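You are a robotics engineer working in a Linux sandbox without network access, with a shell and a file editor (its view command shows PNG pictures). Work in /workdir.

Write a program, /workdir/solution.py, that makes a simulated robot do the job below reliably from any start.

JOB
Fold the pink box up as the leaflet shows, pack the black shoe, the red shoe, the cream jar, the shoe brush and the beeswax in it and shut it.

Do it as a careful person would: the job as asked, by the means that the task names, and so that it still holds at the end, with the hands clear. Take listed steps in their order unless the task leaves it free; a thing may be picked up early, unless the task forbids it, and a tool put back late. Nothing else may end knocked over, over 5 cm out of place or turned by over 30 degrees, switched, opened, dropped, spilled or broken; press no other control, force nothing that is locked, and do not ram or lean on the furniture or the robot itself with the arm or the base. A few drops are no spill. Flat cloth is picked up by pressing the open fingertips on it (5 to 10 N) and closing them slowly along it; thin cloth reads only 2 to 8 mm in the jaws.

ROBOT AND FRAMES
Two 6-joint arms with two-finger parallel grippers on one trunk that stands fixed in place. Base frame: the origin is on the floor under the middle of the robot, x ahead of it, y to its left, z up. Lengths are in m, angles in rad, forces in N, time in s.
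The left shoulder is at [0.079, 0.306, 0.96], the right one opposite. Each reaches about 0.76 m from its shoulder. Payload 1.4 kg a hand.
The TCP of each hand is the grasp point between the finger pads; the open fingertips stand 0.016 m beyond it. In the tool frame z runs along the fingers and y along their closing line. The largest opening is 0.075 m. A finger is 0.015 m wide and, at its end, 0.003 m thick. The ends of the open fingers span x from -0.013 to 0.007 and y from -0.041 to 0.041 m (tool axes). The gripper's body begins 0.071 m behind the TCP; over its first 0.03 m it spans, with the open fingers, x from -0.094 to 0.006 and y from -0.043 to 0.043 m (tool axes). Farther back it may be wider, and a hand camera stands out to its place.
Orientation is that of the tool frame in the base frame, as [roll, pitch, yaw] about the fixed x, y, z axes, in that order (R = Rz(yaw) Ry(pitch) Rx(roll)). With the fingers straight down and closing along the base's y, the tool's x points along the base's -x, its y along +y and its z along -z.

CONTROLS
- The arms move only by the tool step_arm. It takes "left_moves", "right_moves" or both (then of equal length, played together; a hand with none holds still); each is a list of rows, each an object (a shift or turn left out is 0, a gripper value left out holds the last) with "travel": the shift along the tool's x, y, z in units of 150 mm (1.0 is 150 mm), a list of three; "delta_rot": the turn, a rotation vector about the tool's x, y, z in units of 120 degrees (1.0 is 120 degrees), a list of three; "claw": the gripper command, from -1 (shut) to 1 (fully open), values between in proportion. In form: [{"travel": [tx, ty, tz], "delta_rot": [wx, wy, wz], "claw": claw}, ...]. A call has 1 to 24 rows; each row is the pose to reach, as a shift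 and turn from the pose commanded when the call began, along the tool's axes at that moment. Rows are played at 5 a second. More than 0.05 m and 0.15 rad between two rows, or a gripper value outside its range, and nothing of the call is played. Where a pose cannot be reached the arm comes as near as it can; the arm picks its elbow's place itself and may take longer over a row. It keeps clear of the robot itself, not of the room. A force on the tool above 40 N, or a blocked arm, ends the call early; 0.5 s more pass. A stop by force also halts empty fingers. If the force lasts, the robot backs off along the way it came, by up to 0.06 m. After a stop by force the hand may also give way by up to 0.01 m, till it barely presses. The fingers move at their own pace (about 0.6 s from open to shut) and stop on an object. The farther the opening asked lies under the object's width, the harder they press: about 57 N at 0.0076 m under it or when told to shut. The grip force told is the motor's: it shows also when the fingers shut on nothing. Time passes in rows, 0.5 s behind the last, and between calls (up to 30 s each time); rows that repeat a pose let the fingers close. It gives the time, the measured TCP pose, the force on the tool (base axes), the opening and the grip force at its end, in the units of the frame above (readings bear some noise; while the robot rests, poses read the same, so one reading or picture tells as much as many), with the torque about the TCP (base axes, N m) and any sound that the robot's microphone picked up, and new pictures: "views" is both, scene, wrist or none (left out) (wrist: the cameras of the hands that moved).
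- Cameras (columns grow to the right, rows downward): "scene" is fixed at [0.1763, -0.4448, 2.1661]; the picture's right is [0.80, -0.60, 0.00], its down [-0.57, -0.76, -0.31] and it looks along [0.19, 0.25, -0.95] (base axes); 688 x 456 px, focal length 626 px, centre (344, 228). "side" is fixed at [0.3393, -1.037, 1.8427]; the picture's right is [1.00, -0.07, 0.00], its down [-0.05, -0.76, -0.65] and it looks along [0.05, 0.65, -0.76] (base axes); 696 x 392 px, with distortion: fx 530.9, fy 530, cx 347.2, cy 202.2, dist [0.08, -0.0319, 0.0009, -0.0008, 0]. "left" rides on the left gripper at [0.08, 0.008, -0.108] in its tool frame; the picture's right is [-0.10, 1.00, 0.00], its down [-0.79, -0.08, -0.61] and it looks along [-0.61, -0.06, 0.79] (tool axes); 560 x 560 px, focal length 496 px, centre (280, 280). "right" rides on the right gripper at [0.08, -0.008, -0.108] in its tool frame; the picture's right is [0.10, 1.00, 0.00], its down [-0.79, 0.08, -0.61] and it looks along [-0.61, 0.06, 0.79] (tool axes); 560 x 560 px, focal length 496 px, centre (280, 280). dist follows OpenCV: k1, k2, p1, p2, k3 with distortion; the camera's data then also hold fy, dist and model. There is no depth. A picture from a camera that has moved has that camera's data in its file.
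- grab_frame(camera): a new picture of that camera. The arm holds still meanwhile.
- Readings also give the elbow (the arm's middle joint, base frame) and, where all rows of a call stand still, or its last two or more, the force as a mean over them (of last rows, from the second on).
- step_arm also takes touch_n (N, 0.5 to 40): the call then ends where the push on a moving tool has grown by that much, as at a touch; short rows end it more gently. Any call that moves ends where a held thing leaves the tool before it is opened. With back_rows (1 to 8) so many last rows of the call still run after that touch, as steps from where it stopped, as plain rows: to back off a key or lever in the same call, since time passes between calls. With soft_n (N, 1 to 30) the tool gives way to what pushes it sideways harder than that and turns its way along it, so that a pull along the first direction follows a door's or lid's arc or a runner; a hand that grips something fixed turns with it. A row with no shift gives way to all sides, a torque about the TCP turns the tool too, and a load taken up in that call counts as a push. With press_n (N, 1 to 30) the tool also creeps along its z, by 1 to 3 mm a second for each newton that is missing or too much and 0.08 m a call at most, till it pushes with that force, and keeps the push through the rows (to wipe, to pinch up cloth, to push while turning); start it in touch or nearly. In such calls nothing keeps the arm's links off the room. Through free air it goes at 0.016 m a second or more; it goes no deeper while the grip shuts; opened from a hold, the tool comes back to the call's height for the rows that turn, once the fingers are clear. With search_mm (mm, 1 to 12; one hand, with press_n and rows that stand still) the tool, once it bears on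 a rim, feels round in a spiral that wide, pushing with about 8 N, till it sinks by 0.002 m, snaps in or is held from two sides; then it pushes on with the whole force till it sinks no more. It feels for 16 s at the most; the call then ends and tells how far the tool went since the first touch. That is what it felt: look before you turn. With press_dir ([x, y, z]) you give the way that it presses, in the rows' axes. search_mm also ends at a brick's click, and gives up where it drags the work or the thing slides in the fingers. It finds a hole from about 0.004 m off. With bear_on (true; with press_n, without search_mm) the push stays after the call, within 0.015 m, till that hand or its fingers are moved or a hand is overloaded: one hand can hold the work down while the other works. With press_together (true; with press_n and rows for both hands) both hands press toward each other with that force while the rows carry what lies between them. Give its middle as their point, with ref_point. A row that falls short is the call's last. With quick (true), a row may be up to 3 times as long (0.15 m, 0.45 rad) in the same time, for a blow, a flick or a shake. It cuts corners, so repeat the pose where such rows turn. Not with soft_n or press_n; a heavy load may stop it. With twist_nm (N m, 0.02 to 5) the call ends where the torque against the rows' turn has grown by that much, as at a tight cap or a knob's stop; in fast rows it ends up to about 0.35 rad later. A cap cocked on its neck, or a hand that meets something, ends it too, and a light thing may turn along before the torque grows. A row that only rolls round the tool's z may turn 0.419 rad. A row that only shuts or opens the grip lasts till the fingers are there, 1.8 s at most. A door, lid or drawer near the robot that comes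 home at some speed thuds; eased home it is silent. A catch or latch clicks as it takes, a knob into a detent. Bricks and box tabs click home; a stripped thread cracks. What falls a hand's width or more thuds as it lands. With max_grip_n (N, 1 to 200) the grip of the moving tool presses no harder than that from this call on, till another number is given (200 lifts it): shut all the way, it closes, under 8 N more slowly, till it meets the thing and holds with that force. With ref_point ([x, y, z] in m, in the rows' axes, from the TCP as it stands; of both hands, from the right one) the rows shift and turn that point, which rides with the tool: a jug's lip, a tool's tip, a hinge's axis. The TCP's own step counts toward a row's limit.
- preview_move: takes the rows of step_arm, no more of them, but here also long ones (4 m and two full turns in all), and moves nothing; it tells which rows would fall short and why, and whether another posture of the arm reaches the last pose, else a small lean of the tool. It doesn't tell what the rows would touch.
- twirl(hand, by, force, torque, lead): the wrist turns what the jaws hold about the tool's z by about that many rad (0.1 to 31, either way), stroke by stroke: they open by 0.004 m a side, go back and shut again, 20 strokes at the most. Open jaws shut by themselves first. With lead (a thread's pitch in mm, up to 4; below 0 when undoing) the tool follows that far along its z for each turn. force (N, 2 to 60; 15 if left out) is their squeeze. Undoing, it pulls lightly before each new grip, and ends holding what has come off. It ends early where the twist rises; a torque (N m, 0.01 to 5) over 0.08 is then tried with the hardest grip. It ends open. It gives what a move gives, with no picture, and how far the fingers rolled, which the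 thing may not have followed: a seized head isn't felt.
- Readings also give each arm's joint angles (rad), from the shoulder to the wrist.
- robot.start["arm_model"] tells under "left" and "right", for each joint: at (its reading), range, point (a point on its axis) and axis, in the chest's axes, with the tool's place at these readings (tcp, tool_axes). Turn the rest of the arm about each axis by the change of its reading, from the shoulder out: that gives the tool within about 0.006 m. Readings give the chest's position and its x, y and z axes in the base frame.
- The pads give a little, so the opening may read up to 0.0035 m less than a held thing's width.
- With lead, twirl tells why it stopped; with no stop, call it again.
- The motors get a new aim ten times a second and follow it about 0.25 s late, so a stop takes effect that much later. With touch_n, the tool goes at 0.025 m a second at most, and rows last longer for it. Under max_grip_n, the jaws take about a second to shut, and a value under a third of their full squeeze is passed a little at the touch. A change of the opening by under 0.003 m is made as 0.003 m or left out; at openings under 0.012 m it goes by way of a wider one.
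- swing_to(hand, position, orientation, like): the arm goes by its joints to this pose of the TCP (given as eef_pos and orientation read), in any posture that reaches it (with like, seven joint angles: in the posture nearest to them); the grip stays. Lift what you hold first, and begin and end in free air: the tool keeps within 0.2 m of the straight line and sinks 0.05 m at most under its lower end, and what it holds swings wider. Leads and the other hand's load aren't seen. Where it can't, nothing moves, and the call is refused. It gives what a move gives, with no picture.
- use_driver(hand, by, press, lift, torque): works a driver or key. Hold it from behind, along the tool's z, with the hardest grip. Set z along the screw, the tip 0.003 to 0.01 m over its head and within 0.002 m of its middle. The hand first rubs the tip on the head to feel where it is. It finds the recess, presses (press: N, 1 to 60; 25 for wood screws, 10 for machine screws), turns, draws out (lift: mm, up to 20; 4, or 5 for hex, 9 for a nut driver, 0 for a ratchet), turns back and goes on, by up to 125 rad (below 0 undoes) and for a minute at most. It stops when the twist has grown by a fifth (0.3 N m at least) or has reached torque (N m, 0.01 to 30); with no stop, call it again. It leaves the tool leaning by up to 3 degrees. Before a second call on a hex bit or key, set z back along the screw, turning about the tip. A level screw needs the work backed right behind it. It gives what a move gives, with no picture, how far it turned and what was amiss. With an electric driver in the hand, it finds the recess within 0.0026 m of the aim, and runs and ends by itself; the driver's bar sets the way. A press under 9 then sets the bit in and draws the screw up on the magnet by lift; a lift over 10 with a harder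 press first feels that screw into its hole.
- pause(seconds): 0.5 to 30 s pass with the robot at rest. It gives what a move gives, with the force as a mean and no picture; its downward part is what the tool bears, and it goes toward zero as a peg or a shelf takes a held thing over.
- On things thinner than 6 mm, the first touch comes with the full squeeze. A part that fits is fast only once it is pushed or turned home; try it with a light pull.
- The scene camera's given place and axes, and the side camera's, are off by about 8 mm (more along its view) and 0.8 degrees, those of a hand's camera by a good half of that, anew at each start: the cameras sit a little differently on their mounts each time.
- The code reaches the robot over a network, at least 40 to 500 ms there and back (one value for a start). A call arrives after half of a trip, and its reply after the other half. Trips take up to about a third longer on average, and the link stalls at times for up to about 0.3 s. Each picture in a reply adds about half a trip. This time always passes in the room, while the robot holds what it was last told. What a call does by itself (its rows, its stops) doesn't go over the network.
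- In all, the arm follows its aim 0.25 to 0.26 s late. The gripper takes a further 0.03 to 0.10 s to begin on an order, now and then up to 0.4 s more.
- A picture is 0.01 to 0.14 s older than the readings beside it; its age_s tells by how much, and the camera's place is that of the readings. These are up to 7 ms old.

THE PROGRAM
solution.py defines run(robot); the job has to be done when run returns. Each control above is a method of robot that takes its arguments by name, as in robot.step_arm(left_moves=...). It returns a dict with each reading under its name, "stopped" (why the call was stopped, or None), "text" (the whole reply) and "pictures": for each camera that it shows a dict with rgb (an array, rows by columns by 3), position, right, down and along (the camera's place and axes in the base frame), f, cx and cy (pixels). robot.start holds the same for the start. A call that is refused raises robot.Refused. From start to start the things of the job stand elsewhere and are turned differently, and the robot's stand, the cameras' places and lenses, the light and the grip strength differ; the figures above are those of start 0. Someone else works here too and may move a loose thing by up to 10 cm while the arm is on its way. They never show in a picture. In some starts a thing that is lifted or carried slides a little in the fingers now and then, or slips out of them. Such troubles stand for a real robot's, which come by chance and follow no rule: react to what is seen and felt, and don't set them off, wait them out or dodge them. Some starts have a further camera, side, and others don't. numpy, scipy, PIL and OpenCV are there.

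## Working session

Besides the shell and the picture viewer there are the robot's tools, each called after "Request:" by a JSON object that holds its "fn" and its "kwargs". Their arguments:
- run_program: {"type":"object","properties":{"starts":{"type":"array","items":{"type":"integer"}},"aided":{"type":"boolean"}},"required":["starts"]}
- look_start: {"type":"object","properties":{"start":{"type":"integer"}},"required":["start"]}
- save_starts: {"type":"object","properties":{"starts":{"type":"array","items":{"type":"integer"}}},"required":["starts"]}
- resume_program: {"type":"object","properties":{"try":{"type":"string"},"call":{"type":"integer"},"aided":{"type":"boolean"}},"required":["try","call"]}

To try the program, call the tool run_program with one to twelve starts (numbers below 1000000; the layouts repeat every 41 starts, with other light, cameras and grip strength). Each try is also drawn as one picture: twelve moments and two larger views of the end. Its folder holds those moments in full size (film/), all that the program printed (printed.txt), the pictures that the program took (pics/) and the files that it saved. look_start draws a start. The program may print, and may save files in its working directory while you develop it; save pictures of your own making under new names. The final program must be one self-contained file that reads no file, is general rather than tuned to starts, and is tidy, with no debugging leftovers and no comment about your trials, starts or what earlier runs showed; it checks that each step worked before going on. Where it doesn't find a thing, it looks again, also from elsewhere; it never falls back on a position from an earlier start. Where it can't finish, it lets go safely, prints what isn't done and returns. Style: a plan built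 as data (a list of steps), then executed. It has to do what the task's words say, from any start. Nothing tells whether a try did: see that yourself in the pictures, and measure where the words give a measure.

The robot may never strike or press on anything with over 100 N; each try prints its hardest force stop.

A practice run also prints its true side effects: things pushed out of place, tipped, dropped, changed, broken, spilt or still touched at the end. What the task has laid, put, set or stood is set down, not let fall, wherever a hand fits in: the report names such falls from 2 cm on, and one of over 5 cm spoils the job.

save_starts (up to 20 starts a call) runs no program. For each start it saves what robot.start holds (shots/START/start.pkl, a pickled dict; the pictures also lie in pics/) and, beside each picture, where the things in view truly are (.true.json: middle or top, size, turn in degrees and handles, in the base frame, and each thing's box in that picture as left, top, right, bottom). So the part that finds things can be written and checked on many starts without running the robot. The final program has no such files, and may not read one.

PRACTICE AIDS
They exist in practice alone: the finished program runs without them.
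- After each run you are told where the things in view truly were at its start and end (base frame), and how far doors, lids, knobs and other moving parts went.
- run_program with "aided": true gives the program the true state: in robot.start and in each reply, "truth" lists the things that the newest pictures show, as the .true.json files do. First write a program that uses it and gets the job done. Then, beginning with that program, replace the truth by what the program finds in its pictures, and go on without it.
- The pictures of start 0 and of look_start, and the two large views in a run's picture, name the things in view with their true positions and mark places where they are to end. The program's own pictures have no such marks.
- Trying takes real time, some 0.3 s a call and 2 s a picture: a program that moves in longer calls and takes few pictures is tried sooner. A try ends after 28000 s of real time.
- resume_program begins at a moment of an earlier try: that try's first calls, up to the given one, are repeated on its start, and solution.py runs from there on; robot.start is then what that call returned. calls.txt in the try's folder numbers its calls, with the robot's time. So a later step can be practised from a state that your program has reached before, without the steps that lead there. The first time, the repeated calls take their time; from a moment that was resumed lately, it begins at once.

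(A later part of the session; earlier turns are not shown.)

Request:
{"fn": "run_program", "kwargs": {"starts": [132,160,144,136,125,127,128,129,130,131,133,135], "aided": true}}

```text
start 132: the program ran to its end; ended at 1322 s after 760 calls; force stops 0; side effects: none; picture: runs/107_start132/film.png
truly, at the start (base frame, m): pink box middle [0.335, -0.152, 0.741], turned -16.0 degrees; black shoe middle [0.217, 0.212, 0.755], turned 11.0 degrees; pink box inside top [0.335, -0.151, 0.743], turned -16.0 degrees; red shoe middle [0.358, 0.228, 0.755], turned -77.0 degrees; cream jar middle [0.243, -0.359, 0.755], turned 52.0 degrees; shoe brush middle [0.33, -0.414, 0.753], turned -164.0 degrees; beeswax middle [0.479, -0.36, 0.751], turned 32.0 degrees; pink box left lid wing middle [0.255, 0.054, 0.741], turned to 0.0 degrees (shut 90.0, open 0.0); pink box left back ear middle [0.222, -0.028, 0.741], turned to 0.0 degrees (shut 90.0, open 0.0); pink box back wall middle [0.359, -0.066, 0.741], turned to -0.0 degrees (shut 90.0, open 0.0); pink box lid middle [0.382, 0.016, 0.741], turned to -0.0 degrees (shut 90.0, open 0.0); pink box left side middle [0.198, -0.114, 0.741], turned to 0.0 degrees (shut 90.0, open 0.0); pink box lid flap middle [0.403, 0.093, 0.741], turned to 0.0 degrees (shut 90.0, open 0.0); pink box inner wall middle [0.298, -0.284, 0.741], turned to 0.0 degrees (shut 90.0, open 0.0); pink box wall top middle [0.304, -0.262, 0.741], turned to -0.0 degrees (shut 90.0, open 0.0); pink box front wall middle [0.31, -0.239, 0.741], turned to -0.0 degrees (shut 90.0, open 0.0)
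truly, at the end (base frame, m): pink box middle [0.323, -0.026, 0.742], turned 173.0 degrees; black shoe middle [0.585, 0.298, 0.755], turned -148.0 degrees; pink box inside top [0.323, -0.027, 0.743], turned 173.0 degrees; red shoe middle [0.475, -0.508, 0.755], turned -148.0 degrees; cream jar middle [0.242, -0.428, 0.755], turned 26.0 degrees; shoe brush middle [0.33, -0.414, 0.753], turned -164.0 degrees; beeswax middle [0.479, -0.36, 0.751], turned 32.0 degrees; orange last forepart middle [0.276, -0.545, 0.767], turned -90.0 degrees; red last forepart middle [0.277, -0.63, 0.767], turned -90.0 degrees; green last forepart middle [0.276, -0.715, 0.767], turned -90.0 degrees; yellow last forepart middle [0.421, -0.63, 0.767], turned -90.0 degrees; blue last forepart middle [0.421, -0.715, 0.767], turned -90.0 degrees; pink box lid flap middle [0.291, -0.278, 0.741], turned to 0.0 degrees (shut 90.0, open 0.0); pink box lid middle [0.301, -0.199, 0.742], turned to -0.1 degrees (shut 90.0, open 0.0); pink box right lid wing middle [0.169, -0.184, 0.742], turned to 0.4 degrees (shut 90.0, open 0.0)
truly, parts that move: pink box left lid wing turns from 90 (shut) to 0 (open) degrees: 0 at the start, 0 to 0.4 on the way, 0.2 at the end; pink box left back ear turns from 90 (shut) to 0 (open) degrees: 0 at the start, -27.8 to 142.5 on the way, 82.8 at the end; pink box back wall turns from 90 (shut) to 0 (open) degrees: -0 at the start, -0.7 to 0.9 on the way, 0.1 at the end; pink box lid turns from 90 (shut) to 0 (open) degrees: -0 at the start, -0.3 to 0.2 on the way, -0.1 at the end; pink box left side turns from 90 (shut) to 0 (open) degrees: 0 at the start, 0 to 147.8 on the way, 70.9 at the end; pink box lid flap turns from 90 (shut) to 0 (open) degrees: 0 at the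 start, 0 to 0.1 on the way, 0 at the end; pink box inner wall turns from 90 (shut) to 0 (open) degrees: 0 at the start, 0 to 12.4 on the way, 1.4 at the end; pink box wall top turns from 90 (shut) to 0 (open) degrees: -0 at the start, -0.2 to 18.5 on the way, 5.3 at the end
Setback: the inner wall's tabs did not click into their slots
Setback: the inner wall's tabs did not click into their slots
Setback: the hand did not get hold of the box
Setback: the hand did not get hold of the box
Setback: the hand did not get hold of the box
Setback: an arm cannot follow its way
Setback: the inner wall's tabs did not click into their slots
Setback: the box is not where it was
Setback: the box is not where it was
Not done: fold the front wall up, over and into its slots; raise the back wall with the lid; fold the lid's wings in; fold the lid's flap in; pack the things; shut the lid

start 160: the program ran to its end; ended at 952 s after 563 calls; force stops 0; side effects: none; picture: runs/107_start160/film.png
truly, at the start (base frame, m): pink box middle [0.335, -0.161, 0.741], turned 8.0 degrees; black shoe middle [0.361, 0.24, 0.755], turned -62.0 degrees; pink box inside top [0.335, -0.16, 0.743], turned 8.0 degrees; red shoe middle [0.19, 0.173, 0.755], turned 6.0 degrees; cream jar middle [0.437, -0.371, 0.755], turned -124.0 degrees; shoe brush middle [0.439, -0.516, 0.753], turned -83.0 degrees; beeswax middle [0.238, -0.409, 0.751], turned -137.0 degrees; pink box lid middle [0.312, 0.011, 0.741], turned to -0.0 degrees (shut 90.0, open 0.0); pink box back wall middle [0.323, -0.072, 0.741], turned to -0.0 degrees (shut 90.0, open 0.0); pink box left lid wing middle [0.18, -0.004, 0.741], turned to 0.0 degrees (shut 90.0, open 0.0); pink box left back ear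 middle [0.182, -0.092, 0.741], turned to 0.0 degrees (shut 90.0, open 0.0); orange last forepart middle [0.276, -0.545, 0.767], turned -90.0 degrees; pink box lid flap middle [0.301, 0.091, 0.741], turned to 0.0 degrees (shut 90.0, open 0.0); red last forepart middle [0.277, -0.63, 0.767], turned -90.0 degrees; pink box left side middle [0.194, -0.18, 0.741], turned to 0.0 degrees (shut 90.0, open 0.0); pink box right lid wing middle [0.442, 0.032, 0.741], turned to 0.0 degrees (shut 90.0, open 0.0)
truly, at the end (base frame, m): pink box middle [0.36, -0.042, 0.742], turned 164.0 degrees; black shoe middle [0.259, -0.41, 0.755], turned 179.0 degrees; pink box inside top [0.36, -0.043, 0.743], turned 164.0 degrees; red shoe middle [0.19, 0.173, 0.755], turned 6.0 degrees; cream jar middle [0.462, -0.427, 0.755], turned -121.0 degrees; shoe brush middle [0.439, -0.516, 0.753], turned -83.0 degrees; beeswax middle [0.537, -0.452, 0.751], turned 91.0 degrees; orange last forepart middle [0.276, -0.545, 0.767], turned -90.0 degrees; red last forepart middle [0.277, -0.63, 0.767], turned -90.0 degrees; green last forepart middle [0.276, -0.715, 0.767], turned -90.0 degrees; yellow last forepart middle [0.421, -0.63, 0.767], turned -90.0 degrees; blue last forepart middle [0.421, -0.715, 0.767], turned -90.0 degrees; pink box lid flap middle [0.292, -0.287, 0.742], turned to 0.2 degrees (shut 90.0, open 0.0); pink box lid middle [0.313, -0.21, 0.742], turned to 0.3 degrees (shut 90.0, open 0.0)
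truly, parts that move: pink box lid turns from 90 (shut) to 0 (open) degrees: -0 at the start, -0.4 to 1 on the way, 0.3 at the end; pink box back wall turns from 90 (shut) to 0 (open) degrees: -0 at the start, -1.4 to 1.1 on the way, -0.3 at the end; pink box left lid wing turns from 90 (shut) to 0 (open) degrees: 0 at the start, 0 to 0.1 on the way, 0.1 at the end; pink box left back ear turns from 90 (shut) to 0 (open) degrees: 0 at the start, -37 to 145.6 on the way, 85.3 at the end; pink box lid flap turns from 90 (shut) to 0 (open) degrees: 0 at the start, -0.1 to 0.2 on the way, 0.2 at the end; pink box left side turns from 90 (shut) to 0 (open) degrees: 0 at the start, -0.1 to 150 on the way, 85.7 at the end; pink box right lid wing turns from 90 (shut) to 0 (open) degrees: 0 at the start, 0 to 0.6 on the way, 0.6 at the end; pink box left front ear turns from 90 (shut) to 0 (open) degrees: 0 at the start, -36.5 to 153.4 on the way, 88.9 at the end
Setback: there is no place to put the red shoe aside
Setback: there is no place to put the red shoe aside
Setback: there is no place to put the red shoe aside
Setback: the left side is not between the jaws
Setback: an arm cannot follow its way
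Setback: the hand did not get hold of the box
Setback: the hand did not get hold of the box
Setback: the hand did not get hold of the box
Setback: there is no place to put the red shoe aside
Setback: there is no place to put the red shoe aside
Setback: there is no place to put the red shoe aside
Setback: there is no place to put the red shoe aside
Setback: there is no place to put the red shoe aside
Setback: there is no place to put the red shoe aside
Not done: fold the four ears in; fold the front wall up, over and into its slots; raise the back wall with the lid; fold the lid's wings in; fold the lid's flap in; pack the things; shut the lid

start 144: the program ran to its end; ended at 2089 s after 984 calls; force stops 0; side effects: none; picture: runs/107_start144/film.png
truly, at the start (base frame, m): pink box middle [0.353, -0.162, 0.741], turned -4.0 degrees; black shoe middle [0.452, 0.184, 0.755], turned 130.0 degrees; pink box inside top [0.353, -0.161, 0.743], turned -4.0 degrees; red shoe middle [0.195, 0.19, 0.755], turned 11.0 degrees; cream jar middle [0.241, -0.394, 0.755], turned 174.0 degrees; shoe brush middle [0.505, -0.409, 0.753], turned 174.0 degrees; beeswax middle [0.355, -0.457, 0.751], turned -112.0 degrees; pink box left lid wing middle [0.233, 0.023, 0.741], turned to 0.0 degrees (shut 90.0, open 0.0); pink box left back ear middle [0.218, -0.064, 0.741], turned to 0.0 degrees (shut 90.0, open 0.0); pink box lid middle [0.365, 0.011, 0.741], turned to -0.0 degrees (shut 90.0, open 0.0); pink box back wall middle [0.359, -0.073, 0.741], turned to -0.0 degrees (shut 90.0, open 0.0); pink box lid flap middle [0.37, 0.091, 0.741], turned to 0.0 degrees (shut 90.0, open 0.0); pink box left side middle [0.211, -0.153, 0.741], turned to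 0.0 degrees (shut 90.0, open 0.0); pink box inner wall middle [0.344, -0.299, 0.741], turned to 0.0 degrees (shut 90.0, open 0.0); pink box wall top middle [0.346, -0.276, 0.741], turned to -0.0 degrees (shut 90.0, open 0.0); pink box left front ear middle [0.206, -0.244, 0.741], turned to 0.0 degrees (shut 90.0, open 0.0)
truly, at the end (base frame, m): pink box middle [0.343, -0.026, 0.741], turned -179.0 degrees; black shoe middle [0.296, -0.01, 0.758], turned 98.0 degrees; pink box inside top [0.343, -0.028, 0.743], turned -179.0 degrees; red shoe middle [0.297, -0.054, 0.758], turned -91.0 degrees; cream jar middle [0.423, -0.017, 0.758], turned -129.0 degrees; shoe brush middle [0.406, -0.062, 0.756], turned -85.0 degrees; beeswax middle [0.377, -0.014, 0.754], turned 91.0 degrees; orange last forepart middle [0.277, -0.595, 0.767], turned -90.0 degrees; red last forepart middle [0.277, -0.68, 0.767], turned -90.0 degrees; green last forepart middle [0.277, -0.765, 0.767], turned -90.0 degrees; yellow last forepart middle [0.422, -0.68, 0.767], turned -90.0 degrees; blue last forepart middle [0.422, -0.765, 0.767], turned -90.0 degrees
truly, parts that move: pink box left lid wing turns from 90 (shut) to 0 (open) degrees: 0 at the start, 0 to 148.7 on the way, 87.2 at the end; pink box left back ear turns from 90 (shut) to 0 (open) degrees: 0 at the start, -41.6 to 152.4 on the way, 89.3 at the end; pink box lid turns from 90 (shut) to 0 (open) degrees: -0 at the start, -2.1 to 96.1 on the way, 96.1 at the end; pink box back wall turns from 90 (shut) to 0 (open) degrees: -0 at the start, -4.5 to 90.6 on the way, 87.1 at the end; pink box lid flap turns from 90 (shut) to 0 (open) degrees: 0 at the start, 0 to 117.4 on the way, 72.7 at the end; pink box left side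 turns from 90 (shut) to 0 (open) degrees: 0 at the start, 0 to 151.2 on the way, 89.7 at the end; pink box inner wall turns from 90 (shut) to 0 (open) degrees: 0 at the start, -0.2 to 111 on the way, 62.5 at the end; pink box wall top turns from 90 (shut) to 0 (open) degrees: -0 at the start, -0.2 to 98.4 on the way, 51.7 at the end
Setback: the left side is not between the jaws
Setback: the left side is not between the jaws
Setback: the left side is not between the jaws
Setback: the beeswax is not where it was
Setback: the box cannot be made out
The box is folded, packed and shut.

start 136: the program ran to its end; ended at 1430 s after 861 calls; force stops 0; side effects: none; picture: runs/107_start136/film.png
truly, at the start (base frame, m): pink box middle [0.389, -0.031, 0.741], turned 83.0 degrees; black shoe middle [0.304, 0.188, 0.755], turned -98.0 degrees; pink box inside top [0.387, -0.031, 0.743], turned 83.0 degrees; red shoe middle [0.495, 0.293, 0.755], turned -88.0 degrees; cream jar middle [0.281, -0.302, 0.755], turned 167.0 degrees; shoe brush middle [0.376, -0.294, 0.753], turned -69.0 degrees; beeswax middle [0.474, -0.319, 0.751], turned -65.0 degrees; pink box right lid wing middle [0.23, 0.123, 0.741], turned to 0.0 degrees (shut 90.0, open 0.0); pink box right back ear middle [0.319, 0.121, 0.741], turned to 0.0 degrees (shut 90.0, open 0.0); pink box back wall middle [0.3, -0.02, 0.741], turned to -0.0 degrees (shut 90.0, open 0.0); pink box lid middle [0.216, -0.009, 0.741], turned to -0.0 degrees (shut 90.0, open 0.0); pink box left back ear middle [0.282, -0.16, 0.741], turned to 0.0 degrees (shut 90.0, open 0.0); pink box left side middle [0.37, -0.172, 0.741], turned to 0.0 degrees (shut 90.0, open 0.0); pink box lid flap middle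 [0.136, 0.002, 0.741], turned to -0.0 degrees (shut 90.0, open 0.0); pink box right side middle [0.407, 0.11, 0.741], turned to 0.0 degrees (shut 90.0, open 0.0); pink box left lid wing middle [0.196, -0.139, 0.741], turned to 0.0 degrees (shut 90.0, open 0.0)
truly, at the end (base frame, m): pink box middle [0.417, -0.073, 0.741], turned 150.0 degrees; black shoe middle [0.389, -0.027, 0.758], turned -119.0 degrees; pink box inside top [0.416, -0.074, 0.743], turned 150.0 degrees; red shoe middle [0.362, -0.082, 0.758], turned -120.0 degrees; cream jar middle [0.499, -0.097, 0.758], turned -122.0 degrees; shoe brush middle [0.448, -0.137, 0.756], turned 60.0 degrees; beeswax middle [0.458, -0.074, 0.754], turned -120.0 degrees; red last forepart middle [0.327, -0.58, 0.767], turned -90.0 degrees; orange last forepart middle [0.326, -0.495, 0.767], turned -90.0 degrees; green last forepart middle [0.326, -0.665, 0.767], turned -90.0 degrees; yellow last forepart middle [0.471, -0.58, 0.767], turned -90.0 degrees; blue last forepart middle [0.471, -0.665, 0.767], turned -90.0 degrees
truly, parts that move: pink box right lid wing turns from 90 (shut) to 0 (open) degrees: 0 at the start, 0 to 149.4 on the way, 87.4 at the end; pink box right back ear turns from 90 (shut) to 0 (open) degrees: 0 at the start, -41.3 to 151.1 on the way, 89.3 at the end; pink box back wall turns from 90 (shut) to 0 (open) degrees: -0 at the start, -0.3 to 90.6 on the way, 87.1 at the end; pink box lid turns from 90 (shut) to 0 (open) degrees: -0 at the start, -1.5 to 95.8 on the way, 95.8 at the end; pink box left back ear turns from 90 (shut) to 0 (open) degrees: 0 at the start, -42.6 to 151.2 on the way, 89.3 at the end; pink box left side turns from 90 (shut) to 0 (open) degrees: 0 at the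 start, 0 to 151.4 on the way, 90.1 at the end; pink box lid flap turns from 90 (shut) to 0 (open) degrees: -0 at the start, -0 to 118.6 on the way, 83.7 at the end; pink box right side turns from 90 (shut) to 0 (open) degrees: 0 at the start, 0 to 151 on the way, 90 at the end
Setback: an arm cannot follow its way
Setback: the box cannot be made out
The box is folded, packed and shut.

start 125: the program ran to its end; ended at 1352 s after 824 calls; force stops 0; side effects: none; picture: runs/107_start125/film.png
truly, at the start (base frame, m): pink box middle [0.415, -0.175, 0.741], turned 7.0 degrees; black shoe middle [0.505, 0.173, 0.755], turned -90.0 degrees; pink box inside top [0.414, -0.173, 0.743], turned 7.0 degrees; red shoe middle [0.376, 0.261, 0.755], turned -102.0 degrees; cream jar middle [0.502, -0.533, 0.755], turned 102.0 degrees; shoe brush middle [0.508, -0.435, 0.753], turned -108.0 degrees; beeswax middle [0.283, -0.383, 0.751], turned -7.0 degrees; red last forepart middle [0.377, -0.63, 0.767], turned -90.0 degrees; green last forepart middle [0.376, -0.715, 0.767], turned -90.0 degrees; orange last forepart middle [0.376, -0.545, 0.767], turned -90.0 degrees; yellow last forepart middle [0.521, -0.63, 0.767], turned -90.0 degrees; blue last forepart middle [0.521, -0.715, 0.767], turned -90.0 degrees; pink box lid flap middle [0.386, 0.078, 0.741], turned to 0.0 degrees (shut 90.0, open 0.0); pink box left front ear middle [0.284, -0.281, 0.741], turned to 0.0 degrees (shut 90.0, open 0.0); pink box lid middle [0.395, -0.001, 0.741], turned to -0.0 degrees (shut 90.0, open 0.0); pink box left lid wing middle [0.263, -0.014, 0.741], turned to 0.0 degrees (shut 90.0, open 0.0)
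truly, at the end (base frame, m): pink box middle [0.409, -0.107, 0.741], turned 149.0 degrees; black shoe middle [0.38, -0.063, 0.758], turned -119.0 degrees; pink box inside top [0.408, -0.109, 0.743], turned 149.0 degrees; red shoe middle [0.351, -0.111, 0.758], turned -122.0 degrees; cream jar middle [0.489, -0.133, 0.758], turned -180.0 degrees; shoe brush middle [0.444, -0.175, 0.756], turned 59.0 degrees; beeswax middle [0.449, -0.107, 0.754], turned 62.0 degrees; orange last forepart middle [0.376, -0.545, 0.767], turned -90.0 degrees; red last forepart middle [0.377, -0.63, 0.767], turned -90.0 degrees; green last forepart middle [0.376, -0.715, 0.767], turned -90.0 degrees; yellow last forepart middle [0.521, -0.63, 0.767], turned -90.0 degrees; blue last forepart middle [0.521, -0.715, 0.767], turned -90.0 degrees
truly, parts that move: pink box lid flap turns from 90 (shut) to 0 (open) degrees: 0 at the start, 0 to 117.9 on the way, 83.7 at the end; pink box left front ear turns from 90 (shut) to 0 (open) degrees: 0 at the start, -41.2 to 152.6 on the way, 89.5 at the end; pink box lid turns from 90 (shut) to 0 (open) degrees: -0 at the start, -1.3 to 95.9 on the way, 95.8 at the end; pink box left lid wing turns from 90 (shut) to 0 (open) degrees: 0 at the start, 0 to 148.3 on the way, 87.4 at the end; pink box inner wall turns from 90 (shut) to 0 (open) degrees: 0 at the start, 0 to 111.3 on the way, 102.8 at the end; pink box wall top turns from 90 (shut) to 0 (open) degrees: -0 at the start, -0.1 to 97.5 on the way, 75.9 at the end; pink box right lid wing turns from 90 (shut) to 0 (open) degrees: 0 at the start, -0.2 to 149.8 on the way, 87.4 at the end; pink box right back ear turns from 90 (shut) to 0 (open) degrees: 0 at the start, -40.7 to 151.9 on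 the way, 89.3 at the end
Setback: an arm cannot follow its way
Setback: a move was stopped (stopped in row 5 (left hand): the held thing left the tool; the commanded pose is now the measured one)
The box is folded, packed and shut.

start 127: the program ran to its end; ended at 2046 s after 1148 calls; force stops 0; side effects: none; picture: runs/107_start127/film.png
truly, at the start (base frame, m): pink box middle [0.318, -0.143, 0.741], turned -171.0 degrees; black shoe middle [0.446, 0.13, 0.755], turned 124.0 degrees; pink box inside top [0.319, -0.145, 0.743], turned -171.0 degrees; red shoe middle [0.406, 0.236, 0.755], turned -104.0 degrees; cream jar middle [0.51, -0.239, 0.755], turned 85.0 degrees; shoe brush middle [0.269, -0.491, 0.753], turned 12.0 degrees; beeswax middle [0.525, -0.425, 0.751], turned 84.0 degrees; pink box inner wall middle [0.297, -0.008, 0.741], turned to 0.0 degrees (shut 90.0, open 0.0); pink box wall top middle [0.301, -0.031, 0.741], turned to -0.0 degrees (shut 90.0, open 0.0); pink box front wall middle [0.304, -0.054, 0.741], turned to -0.0 degrees (shut 90.0, open 0.0); pink box right front ear middle [0.164, -0.075, 0.741], turned to 0.0 degrees (shut 90.0, open 0.0); pink box back wall middle [0.333, -0.232, 0.741], turned to -0.0 degrees (shut 90.0, open 0.0); pink box lid middle [0.346, -0.315, 0.741], turned to 0.0 degrees (shut 90.0, open 0.0); pink box left front ear middle [0.444, -0.031, 0.741], turned to 0.0 degrees (shut 90.0, open 0.0); pink box right lid wing middle [0.215, -0.338, 0.741], turned to 0.0 degrees (shut 90.0, open 0.0); pink box lid flap middle [0.358, -0.394, 0.741], turned to 0.0 degrees (shut 90.0, open 0.0)
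truly, at the end (base frame, m): pink box middle [0.368, -0.072, 0.741], turned 119.0 degrees; black shoe middle [0.362, -0.017, 0.758], turned -151.0 degrees; pink box inside top [0.366, -0.073, 0.743], turned 119.0 degrees; red shoe middle [0.316, -0.051, 0.758], turned -150.0 degrees; cream jar middle [0.425, -0.135, 0.758], turned 124.0 degrees; shoe brush middle [0.364, -0.146, 0.756], turned 29.0 degrees; beeswax middle [0.399, -0.095, 0.754], turned 26.0 degrees; orange last forepart middle [0.276, -0.595, 0.767], turned -90.0 degrees; red last forepart middle [0.277, -0.68, 0.767], turned -90.0 degrees; green last forepart middle [0.276, -0.765, 0.767], turned -90.0 degrees; yellow last forepart middle [0.421, -0.68, 0.767], turned -90.0 degrees; blue last forepart middle [0.421, -0.765, 0.767], turned -90.0 degrees; pink box left lid wing middle [0.369, -0.206, 0.835], turned to 87.3 degrees (shut 90.0, open 0.0)
truly, parts that move: pink box inner wall turns from 90 (shut) to 0 (open) degrees: 0 at the start, 0 to 109.6 on the way, 105.2 at the end; pink box wall top turns from 90 (shut) to 0 (open) degrees: -0 at the start, -0.2 to 98.3 on the way, 73.4 at the end; pink box front wall turns from 90 (shut) to 0 (open) degrees: -0 at the start, -1 to 91.5 on the way, 89.6 at the end; pink box right front ear turns from 90 (shut) to 0 (open) degrees: 0 at the start, -30.5 to 152.7 on the way, 89.5 at the end; pink box back wall turns from 90 (shut) to 0 (open) degrees: -0 at the start, -1.7 to 90.6 on the way, 52.4 at the end; pink box lid turns from 90 (shut) to 0 (open) degrees: 0 at the start, -2.1 to 85.8 on the way, 51.3 at the end; pink box left front ear turns from 90 (shut) to 0 (open) degrees: 0 at the start, -32 to 153.2 on the way, 89.5 at the end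; pink box right lid wing turns from 90 (shut) to 0 (open) degrees: 0 at the start, -0.5 to 149 on the way, 87 at the end
Setback: it found no way there; nothing moved
Setback: the box cannot be made out
Setback: the fingers did not hook over the lid's rim
Setback: the fingers did not hook over the lid's rim
Setback: the fingers did not hook over the lid's rim
Setback: the fingers did not hook over the lid's rim
Setback: the fingers did not hook over the lid's rim
Setback: the fingers did not hook over the lid's rim
Setback: the fingers did not hook over the lid's rim
Setback: the fingers did not hook over the lid's rim
Not done: shut the lid

start 128: the program ran to its end; ended at 1466 s after 687 calls; force stops 0; side effects: none; picture: runs/107_start128/film.png
truly, at the start (base frame, m): pink box middle [0.401, -0.194, 0.741], turned -4.0 degrees; black shoe middle [0.305, 0.242, 0.755], turned 152.0 degrees; pink box inside top [0.401, -0.193, 0.743], turned -4.0 degrees; red shoe middle [0.562, 0.194, 0.755], turned 60.0 degrees; cream jar middle [0.313, -0.436, 0.755], turned -3.0 degrees; shoe brush middle [0.404, -0.375, 0.753], turned 107.0 degrees; beeswax middle [0.498, -0.437, 0.751], turned -26.0 degrees; pink box left lid wing middle [0.282, -0.009, 0.741], turned to 0.0 degrees (shut 90.0, open 0.0); pink box left back ear middle [0.266, -0.095, 0.741], turned to 0.0 degrees (shut 90.0, open 0.0); pink box lid middle [0.414, -0.021, 0.741], turned to -0.0 degrees (shut 90.0, open 0.0); pink box lid flap middle [0.419, 0.059, 0.741], turned to 0.0 degrees (shut 90.0, open 0.0); pink box back wall middle [0.408, -0.105, 0.741], turned to -0.0 degrees (shut 90.0, open 0.0); pink box left front ear middle [0.253, -0.275, 0.741], turned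 to 0.0 degrees (shut 90.0, open 0.0); pink box left side middle [0.259, -0.184, 0.741], turned to 0.0 degrees (shut 90.0, open 0.0); pink box inner wall middle [0.391, -0.331, 0.741], turned to 0.0 degrees (shut 90.0, open 0.0); pink box wall top middle [0.393, -0.308, 0.741], turned to -0.0 degrees (shut 90.0, open 0.0)
truly, at the end (base frame, m): pink box middle [0.372, 0.122, 0.741], turned 15.0 degrees; black shoe middle [0.405, -0.352, 0.755], turned 91.0 degrees; pink box inside top [0.371, 0.123, 0.743], turned 15.0 degrees; red shoe middle [0.556, 0.321, 0.755], turned 91.0 degrees; cream jar middle [0.313, -0.436, 0.755], turned -3.0 degrees; shoe brush middle [0.45, -0.5, 0.753], turned 66.0 degrees; beeswax middle [0.498, -0.437, 0.751], turned -26.0 degrees; orange last forepart middle [0.327, -0.545, 0.767], turned -90.0 degrees; red last forepart middle [0.327, -0.63, 0.767], turned -90.0 degrees; green last forepart middle [0.327, -0.715, 0.767], turned -90.0 degrees; pink box lid flap middle [0.304, 0.367, 0.742], turned to 0.1 degrees (shut 90.0, open 0.0); yellow last forepart middle [0.472, -0.63, 0.767], turned -90.0 degrees; blue last forepart middle [0.472, -0.715, 0.767], turned -90.0 degrees; pink box lid middle [0.326, 0.29, 0.741], turned to -0.0 degrees (shut 90.0, open 0.0); pink box left lid wing middle [0.197, 0.257, 0.742], turned to 0.3 degrees (shut 90.0, open 0.0); pink box right lid wing middle [0.452, 0.327, 0.742], turned to 0.1 degrees (shut 90.0, open 0.0)
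truly, parts that move: pink box left lid wing turns from 90 (shut) to 0 (open) degrees: 0 at the start, 0 to 0.5 on the way, 0.3 at the end; pink box left back ear turns from 90 (shut) to 0 (open) degrees: 0 at the start, -12.8 to 152.3 on the way, 89.2 at the end; pink box lid turns from 90 (shut) to 0 (open) degrees: -0 at the start, -0.2 to 0.3 on the way, -0 at the end; pink box lid flap turns from 90 (shut) to 0 (open) degrees: 0 at the start, 0 to 0.2 on the way, 0.1 at the end; pink box back wall turns from 90 (shut) to 0 (open) degrees: -0 at the start, -0.6 to 1.1 on the way, 0 at the end; pink box left front ear turns from 90 (shut) to 0 (open) degrees: 0 at the start, -12.5 to 152.5 on the way, 89.6 at the end; pink box left side turns from 90 (shut) to 0 (open) degrees: 0 at the start, 0 to 141.9 on the way, 75.7 at the end; pink box inner wall turns from 90 (shut) to 0 (open) degrees: 0 at the start, 0 to 12.4 on the way, 1.5 at the end
Setback: an arm cannot follow its way
Setback: the box cannot be made out
Setback: the box cannot be made out
Setback: the box cannot be made out
Setback: the inner wall's tabs did not click into their slots
Setback: the box is not where it was
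Setback: the box is not where it was
Setback: the box is not where it was
Setback: the box is not where it was
Setback: the box is not where it was
Setback: the box is not where it was
Setback: the box cannot be made out
Setback: the box is not where it was
Not done: fold the front wall up, over and into its slots; raise the back wall with the lid; fold the lid's wings in; fold the lid's flap in; pack the things; shut the lid

start 129: the program ran to its end; ended at 1305 s after 805 calls; force stops 0; side effects: none; picture: runs/107_start129/film.png
truly, at the start (base frame, m): pink box middle [0.483, -0.178, 0.741], turned 7.0 degrees; black shoe middle [0.408, 0.159, 0.755], turned 143.0 degrees; pink box inside top [0.482, -0.177, 0.743], turned 7.0 degrees; red shoe middle [0.589, 0.224, 0.755], turned -122.0 degrees; cream jar middle [0.662, -0.381, 0.755], turned 91.0 degrees; shoe brush middle [0.43, -0.528, 0.753], turned -74.0 degrees; beeswax middle [0.407, -0.408, 0.751], turned 18.0 degrees; pink box left lid wing middle [0.33, -0.019, 0.741], turned to 0.0 degrees (shut 90.0, open 0.0); pink box left front ear middle [0.353, -0.286, 0.741], turned to 0.0 degrees (shut 90.0, open 0.0); pink box left back ear middle [0.331, -0.107, 0.741], turned to 0.0 degrees (shut 90.0, open 0.0); pink box left side middle [0.342, -0.196, 0.741], turned to 0.0 degrees (shut 90.0, open 0.0); pink box lid flap middle [0.452, 0.074, 0.741], turned to 0.0 degrees (shut 90.0, open 0.0); pink box lid middle [0.461, -0.005, 0.741], turned to -0.0 degrees (shut 90.0, open 0.0); pink box wall top middle [0.497, -0.291, 0.741], turned to -0.0 degrees (shut 90.0, open 0.0); pink box inner wall middle [0.499, -0.314, 0.741], turned to 0.0 degrees (shut 90.0, open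 0.0); pink box front wall middle [0.494, -0.268, 0.741], turned to -0.0 degrees (shut 90.0, open 0.0)
truly, at the end (base frame, m): pink box middle [0.424, 0.157, 0.741], turned 37.0 degrees; black shoe middle [0.476, 0.167, 0.758], turned 128.0 degrees; pink box inside top [0.423, 0.158, 0.743], turned 37.0 degrees; red shoe middle [0.446, 0.21, 0.758], turned -53.0 degrees; cream jar middle [0.372, 0.091, 0.758], turned 41.0 degrees; shoe brush middle [0.347, 0.151, 0.756], turned -47.0 degrees; beeswax middle [0.409, 0.115, 0.754], turned 125.0 degrees; orange last forepart middle [0.427, -0.595, 0.767], turned -90.0 degrees; red last forepart middle [0.427, -0.68, 0.767], turned -90.0 degrees; green last forepart middle [0.426, -0.765, 0.767], turned -90.0 degrees; yellow last forepart middle [0.571, -0.68, 0.767], turned -90.0 degrees
truly, parts that move: pink box left lid wing turns from 90 (shut) to 0 (open) degrees: 0 at the start, 0 to 148.2 on the way, 87.4 at the end; pink box left front ear turns from 90 (shut) to 0 (open) degrees: 0 at the start, -39 to 152.5 on the way, 89.5 at the end; pink box left back ear turns from 90 (shut) to 0 (open) degrees: 0 at the start, -39.6 to 151.3 on the way, 89.3 at the end; pink box left side turns from 90 (shut) to 0 (open) degrees: 0 at the start, 0 to 150.6 on the way, 89.9 at the end; pink box lid flap turns from 90 (shut) to 0 (open) degrees: 0 at the start, 0 to 115.7 on the way, 83.7 at the end; pink box lid turns from 90 (shut) to 0 (open) degrees: -0 at the start, -1.5 to 95.9 on the way, 95.8 at the end; pink box wall top turns from 90 (shut) to 0 (open) degrees: -0 at the start, -0.1 to 98.2 on the way, 75.7 at the end; pink box inner wall turns from 90 (shut) to 0 (open) degrees: 0 at the start, 0 to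 105.6 on the way, 103 at the end
The box is folded, packed and shut.

start 130: the program ran to its end; ended at 1258 s after 774 calls; force stops 0; side effects: none; picture: runs/107_start130/film.png
truly, at the start (base frame, m): pink box middle [0.485, -0.169, 0.741], turned 12.0 degrees; black shoe middle [0.36, 0.208, 0.755], turned -85.0 degrees; pink box inside top [0.485, -0.168, 0.743], turned 12.0 degrees; red shoe middle [0.583, 0.215, 0.755], turned 178.0 degrees; cream jar middle [0.438, -0.402, 0.755], turned 103.0 degrees; shoe brush middle [0.62, -0.454, 0.753], turned -61.0 degrees; beeswax middle [0.522, -0.384, 0.751], turned 82.0 degrees; pink box left lid wing middle [0.319, -0.024, 0.741], turned to 0.0 degrees (shut 90.0, open 0.0); pink box left back ear middle [0.328, -0.112, 0.741], turned to 0.0 degrees (shut 90.0, open 0.0); pink box lid flap middle [0.432, 0.08, 0.741], turned to 0.0 degrees (shut 90.0, open 0.0); pink box lid middle [0.449, 0.001, 0.741], turned to 0.0 degrees (shut 90.0, open 0.0); orange last forepart middle [0.376, -0.595, 0.767], turned -90.0 degrees; pink box back wall middle [0.466, -0.081, 0.741], turned to -0.0 degrees (shut 90.0, open 0.0); pink box left side middle [0.346, -0.199, 0.741], turned to 0.0 degrees (shut 90.0, open 0.0); red last forepart middle [0.377, -0.68, 0.767], turned -90.0 degrees; pink box right lid wing middle [0.577, 0.031, 0.741], turned to 0.0 degrees (shut 90.0, open 0.0)
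truly, at the end (base frame, m): pink box middle [0.395, -0.092, 0.741], turned 150.0 degrees; black shoe middle [0.368, -0.052, 0.758], turned -121.0 degrees; pink box inside top [0.395, -0.093, 0.743], turned 150.0 degrees; red shoe middle [0.344, -0.103, 0.758], turned -120.0 degrees; cream jar middle [0.475, -0.119, 0.758], turned -27.0 degrees; shoe brush middle [0.43, -0.154, 0.756], turned -112.0 degrees; beeswax middle [0.436, -0.095, 0.754], turned -124.0 degrees; orange last forepart middle [0.376, -0.595, 0.767], turned -90.0 degrees; red last forepart middle [0.377, -0.68, 0.767], turned -90.0 degrees; green last forepart middle [0.376, -0.765, 0.767], turned -90.0 degrees; yellow last forepart middle [0.521, -0.68, 0.767], turned -90.0 degrees; blue last forepart middle [0.521, -0.765, 0.767], turned -90.0 degrees
truly, parts that move: pink box left lid wing turns from 90 (shut) to 0 (open) degrees: 0 at the start, 0 to 148.4 on the way, 87.3 at the end; pink box left back ear turns from 90 (shut) to 0 (open) degrees: 0 at the start, -17.6 to 151.8 on the way, 89.4 at the end; pink box lid flap turns from 90 (shut) to 0 (open) degrees: 0 at the start, 0 to 116.7 on the way, 83.7 at the end; pink box lid turns from 90 (shut) to 0 (open) degrees: 0 at the start, -1 to 95.8 on the way, 95.8 at the end; pink box back wall turns from 90 (shut) to 0 (open) degrees: -0 at the start, -1.5 to 90.6 on the way, 87.1 at the end; pink box left side turns from 90 (shut) to 0 (open) degrees: 0 at the start, 0 to 143.9 on the way, 88.5 at the end; pink box right lid wing turns from 90 (shut) to 0 (open) degrees: 0 at the start, -0.1 to 149.3 on the way, 87.4 at the end; pink box left front ear turns from 90 (shut) to 0 (open) degrees: 0 at the start, -17.3 to 152.6 on the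 way, 89.5 at the end
Setback: it found no way there; nothing moved
Setback: it found no way there; nothing moved
The box is folded, packed and shut.

start 131: the program ran to its end; ended at 1585 s after 893 calls; force stops 0; side effects: none; picture: runs/107_start131/film.png
truly, at the start (base frame, m): pink box middle [0.448, -0.113, 0.741], turned -9.0 degrees; black shoe middle [0.326, 0.24, 0.755], turned 161.0 degrees; pink box inside top [0.448, -0.111, 0.743], turned -9.0 degrees; red shoe middle [0.476, 0.307, 0.755], turned 16.0 degrees; cream jar middle [0.582, -0.389, 0.755], turned 127.0 degrees; shoe brush middle [0.335, -0.324, 0.753], turned 19.0 degrees; beeswax middle [0.319, -0.42, 0.751], turned 46.0 degrees; pink box left back ear middle [0.321, -0.003, 0.741], turned to 0.0 degrees (shut 90.0, open 0.0); pink box left lid wing middle [0.344, 0.082, 0.741], turned to 0.0 degrees (shut 90.0, open 0.0); pink box inner wall middle [0.428, -0.248, 0.741], turned to 0.0 degrees (shut 90.0, open 0.0); pink box wall top middle [0.431, -0.225, 0.741], turned to -0.0 degrees (shut 90.0, open 0.0); pink box left side middle [0.307, -0.091, 0.741], turned to 0.0 degrees (shut 90.0, open 0.0); pink box left front ear middle [0.294, -0.182, 0.741], turned to 0.0 degrees (shut 90.0, open 0.0); pink box front wall middle [0.435, -0.201, 0.741], turned to -0.0 degrees (shut 90.0, open 0.0); orange last forepart middle [0.376, -0.495, 0.767], turned -90.0 degrees; pink box back wall middle [0.461, -0.024, 0.741], turned to -0.0 degrees (shut 90.0, open 0.0)
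truly, at the end (base frame, m): pink box middle [0.418, 0.072, 0.741], turned 30.0 degrees; black shoe middle [0.467, 0.072, 0.758], turned -58.0 degrees; pink box inside top [0.417, 0.074, 0.743], turned 30.0 degrees; red shoe middle [0.446, 0.126, 0.758], turned 120.0 degrees; cream jar middle [0.352, 0.011, 0.758], turned 132.0 degrees; shoe brush middle [0.342, 0.077, 0.756], turned 131.0 degrees; beeswax middle [0.4, 0.039, 0.754], turned 124.0 degrees; red last forepart middle [0.377, -0.58, 0.767], turned -90.0 degrees; orange last forepart middle [0.376, -0.495, 0.767], turned -90.0 degrees; green last forepart middle [0.376, -0.665, 0.767], turned -90.0 degrees; yellow last forepart middle [0.521, -0.58, 0.767], turned -90.0 degrees; blue last forepart middle [0.521, -0.665, 0.767], turned -90.0 degrees
truly, parts that move: pink box left back ear turns from 90 (shut) to 0 (open) degrees: 0 at the start, -41.7 to 152.5 on the way, 89.3 at the end; pink box left lid wing turns from 90 (shut) to 0 (open) degrees: 0 at the start, 0 to 149.3 on the way, 87.4 at the end; pink box inner wall turns from 90 (shut) to 0 (open) degrees: 0 at the start, -1 to 111.1 on the way, 105.8 at the end; pink box wall top turns from 90 (shut) to 0 (open) degrees: -0 at the start, -1.4 to 97 on the way, 72.8 at the end; pink box left side turns from 90 (shut) to 0 (open) degrees: 0 at the start, 0 to 151.1 on the way, 89.7 at the end; pink box left front ear turns from 90 (shut) to 0 (open) degrees: 0 at the start, -41.1 to 153.1 on the way, 89.5 at the end; pink box front wall turns from 90 (shut) to 0 (open) degrees: -0 at the start, -0.1 to 91.5 on the way, 89.6 at the end; pink box back wall turns from 90 (shut) to 0 (open) degrees: -0 at the start, -5.2 to 90.6 on the way,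 87.1 at the end
The box is folded, packed and shut.

start 133: the program ran to its end; ended at 2062 s after 1260 calls; force stops 0; side effects: none; picture: runs/107_start133/film.png
truly, at the start (base frame, m): pink box middle [0.417, -0.117, 0.741], turned 5.0 degrees; black shoe middle [0.445, 0.213, 0.755], turned -152.0 degrees; pink box inside top [0.417, -0.115, 0.743], turned 5.0 degrees; red shoe middle [0.311, 0.245, 0.755], turned 97.0 degrees; cream jar middle [0.306, -0.409, 0.755], turned 86.0 degrees; shoe brush middle [0.638, -0.334, 0.753], turned 178.0 degrees; beeswax middle [0.438, -0.346, 0.751], turned 115.0 degrees; pink box left front ear middle [0.284, -0.221, 0.741], turned to 0.0 degrees (shut 90.0, open 0.0); pink box front wall middle [0.425, -0.206, 0.741], turned to -0.0 degrees (shut 90.0, open 0.0); pink box wall top middle [0.427, -0.23, 0.741], turned to -0.0 degrees (shut 90.0, open 0.0); pink box left lid wing middle [0.269, 0.047, 0.741], turned to 0.0 degrees (shut 90.0, open 0.0); pink box left side middle [0.275, -0.13, 0.741], turned to 0.0 degrees (shut 90.0, open 0.0); pink box inner wall middle [0.429, -0.253, 0.741], turned to 0.0 degrees (shut 90.0, open 0.0); pink box left back ear middle [0.267, -0.041, 0.741], turned to 0.0 degrees (shut 90.0, open 0.0); pink box lid middle [0.401, 0.057, 0.741], turned to -0.0 degrees (shut 90.0, open 0.0); pink box back wall middle [0.409, -0.028, 0.741], turned to -0.0 degrees (shut 90.0, open 0.0)
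truly, at the end (base frame, m): pink box middle [0.425, -0.081, 0.741], turned 150.0 degrees; black shoe middle [0.403, -0.038, 0.758], turned -121.0 degrees; pink box inside top [0.424, -0.083, 0.743], turned 150.0 degrees; red shoe middle [0.368, -0.088, 0.758], turned -119.0 degrees; cream jar middle [0.503, -0.105, 0.758], turned -98.0 degrees; shoe brush middle [0.458, -0.146, 0.756], turned -120.0 degrees; beeswax middle [0.465, -0.082, 0.754], turned 59.0 degrees; orange last forepart middle [0.326, -0.545, 0.767], turned -90.0 degrees; red last forepart middle [0.327, -0.63, 0.767], turned -90.0 degrees; green last forepart middle [0.326, -0.715, 0.767], turned -90.0 degrees; yellow last forepart middle [0.471, -0.63, 0.767], turned -90.0 degrees; blue last forepart middle [0.471, -0.715, 0.767], turned -90.0 degrees
truly, parts that move: pink box left front ear turns from 90 (shut) to 0 (open) degrees: 0 at the start, -27.8 to 152.5 on the way, 89.5 at the end; pink box front wall turns from 90 (shut) to 0 (open) degrees: -0 at the start, -1.9 to 91.6 on the way, 89.6 at the end; pink box wall top turns from 90 (shut) to 0 (open) degrees: -0 at the start, -0.1 to 98.6 on the way, 73.9 at the end; pink box left lid wing turns from 90 (shut) to 0 (open) degrees: 0 at the start, -0.1 to 149.8 on the way, 87.6 at the end; pink box left side turns from 90 (shut) to 0 (open) degrees: 0 at the start, 0 to 147.6 on the way, 88.4 at the end; pink box inner wall turns from 90 (shut) to 0 (open) degrees: 0 at the start, -0.1 to 110.7 on the way, 104.7 at the end; pink box left back ear turns from 90 (shut) to 0 (open) degrees: 0 at the start, -27.8 to 151.3 on the way, 89.5 at the end; pink box lid turns from 90 (shut) to 0 (open) degrees: -0 at the start, -0.8 to 93.3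 on the way, 93.3 at the end
Setback: the right side slipped off the finger
Setback: the right side slipped off the finger
Setback: an arm cannot follow its way
Setback: a move was stopped (stopped in row 2 (left hand): the arm was blocked (hand on something outside); the commanded pose is now the measured one)
Setback: a move was stopped (stopped in row 16 (left hand): the arm was blocked (hand on something outside); the commanded pose is now the measured one)
Setback: an arm cannot follow its way
Setback: the arms cannot reach what is to be done
Setback: the arms cannot reach what is to be done
Setback: the box cannot be made out
The box is folded, packed and shut.

start 135: the program ran to its end; ended at 1366 s after 864 calls; force stops 0; side effects: none; picture: runs/107_start135/film.png
truly, at the start (base frame, m): pink box middle [0.392, -0.116, 0.741], turned 4.0 degrees; black shoe middle [0.406, 0.237, 0.755], turned -4.0 degrees; pink box inside top [0.392, -0.115, 0.743], turned 4.0 degrees; red shoe middle [0.235, 0.298, 0.755], turned -171.0 degrees; cream jar middle [0.286, -0.345, 0.755], turned 31.0 degrees; shoe brush middle [0.546, -0.447, 0.753], turned -171.0 degrees; beeswax middle [0.34, -0.432, 0.751], turned 28.0 degrees; pink box left front ear middle [0.256, -0.216, 0.741], turned to 0.0 degrees (shut 90.0, open 0.0); pink box inner wall middle [0.4, -0.253, 0.741], turned to 0.0 degrees (shut 90.0, open 0.0); pink box wall top middle [0.399, -0.23, 0.741], turned to -0.0 degrees (shut 90.0, open 0.0); pink box front wall middle [0.397, -0.206, 0.741], turned to -0.0 degrees (shut 90.0, open 0.0); pink box left side middle [0.25, -0.125, 0.741], turned to 0.0 degrees (shut 90.0, open 0.0); pink box lid flap middle [0.376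, 0.138, 0.741], turned to 0.0 degrees (shut 90.0, open 0.0); pink box left back ear middle [0.245, -0.036, 0.741], turned to 0.0 degrees (shut 90.0, open 0.0); pink box right front ear middle [0.539, -0.199, 0.741], turned to 0.0 degrees (shut 90.0, open 0.0); pink box back wall middle [0.386, -0.027, 0.741], turned to -0.0 degrees (shut 90.0, open 0.0)
truly, at the end (base frame, m): pink box middle [0.341, 0.047, 0.741], turned 8.0 degrees; black shoe middle [0.439, -0.404, 0.755], turned -175.0 degrees; pink box inside top [0.341, 0.049, 0.743], turned 8.0 degrees; red shoe middle [0.512, 0.303, 0.755], turned -151.0 degrees; cream jar middle [0.286, -0.345, 0.755], turned 31.0 degrees; shoe brush middle [0.546, -0.447, 0.753], turned -171.0 degrees; beeswax middle [0.34, -0.432, 0.751], turned 28.0 degrees; orange last forepart middle [0.276, -0.545, 0.767], turned -90.0 degrees; red last forepart middle [0.277, -0.63, 0.767], turned -90.0 degrees; green last forepart middle [0.276, -0.715, 0.767], turned -90.0 degrees; yellow last forepart middle [0.421, -0.63, 0.767], turned -90.0 degrees; blue last forepart middle [0.421, -0.715, 0.767], turned -90.0 degrees; pink box lid flap middle [0.305, 0.299, 0.742], turned to 0.1 degrees (shut 90.0, open 0.0); pink box left lid wing middle [0.185, 0.204, 0.742], turned to 0.1 degrees (shut 90.0, open 0.0); pink box lid middle [0.317, 0.22, 0.742], turned to -0.0 degrees (shut 90.0, open 0.0)
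truly, parts that move: pink box left front ear turns from 90 (shut) to 0 (open) degrees: 0 at the start, -41.8 to 152.2 on the way, 88.6 at the end; pink box inner wall turns from 90 (shut) to 0 (open) degrees: 0 at the start, -0.2 to 13 on the way, 1.5 at the end; pink box wall top turns from 90 (shut) to 0 (open) degrees: -0 at the start, -0.2 to 98.4 on the way, 57.8 at the end; pink box front wall turns from 90 (shut) to 0 (open) degrees: -0 at the start, -0.2 to 91.8 on the way, 52.3 at the end; pink box left side turns from 90 (shut) to 0 (open) degrees: 0 at the start, 0 to 151.3 on the way, 85.7 at the end; pink box lid flap turns from 90 (shut) to 0 (open) degrees: 0 at the start, 0 to 0.1 on the way, 0.1 at the end; pink box left back ear turns from 90 (shut) to 0 (open) degrees: 0 at the start, -42.3 to 151.9 on the way, 88.3 at the end; pink box right front ear turns from 90 (shut) to 0 (open) degrees: 0 at the start, -5.9 to 152.7 on the way, 87.1 at the end
Setback: an arm cannot follow its way
Setback: the inner wall's tabs did not click into their slots
Setback: the inner wall slipped off the finger
Setback: the inner wall slipped off the finger
Setback: the inner wall slipped off the finger
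Setback: the inner wall slipped off the finger
Setback: the inner wall slipped off the finger
Setback: the inner wall slipped off the finger
Setback: the inner wall slipped off the finger
Setback: the inner wall slipped off the finger
Not done: fold the front wall up, over and into its slots; raise the back wall with the lid; fold the lid's wings in; fold the lid's flap in; pack the things; shut the lid
```

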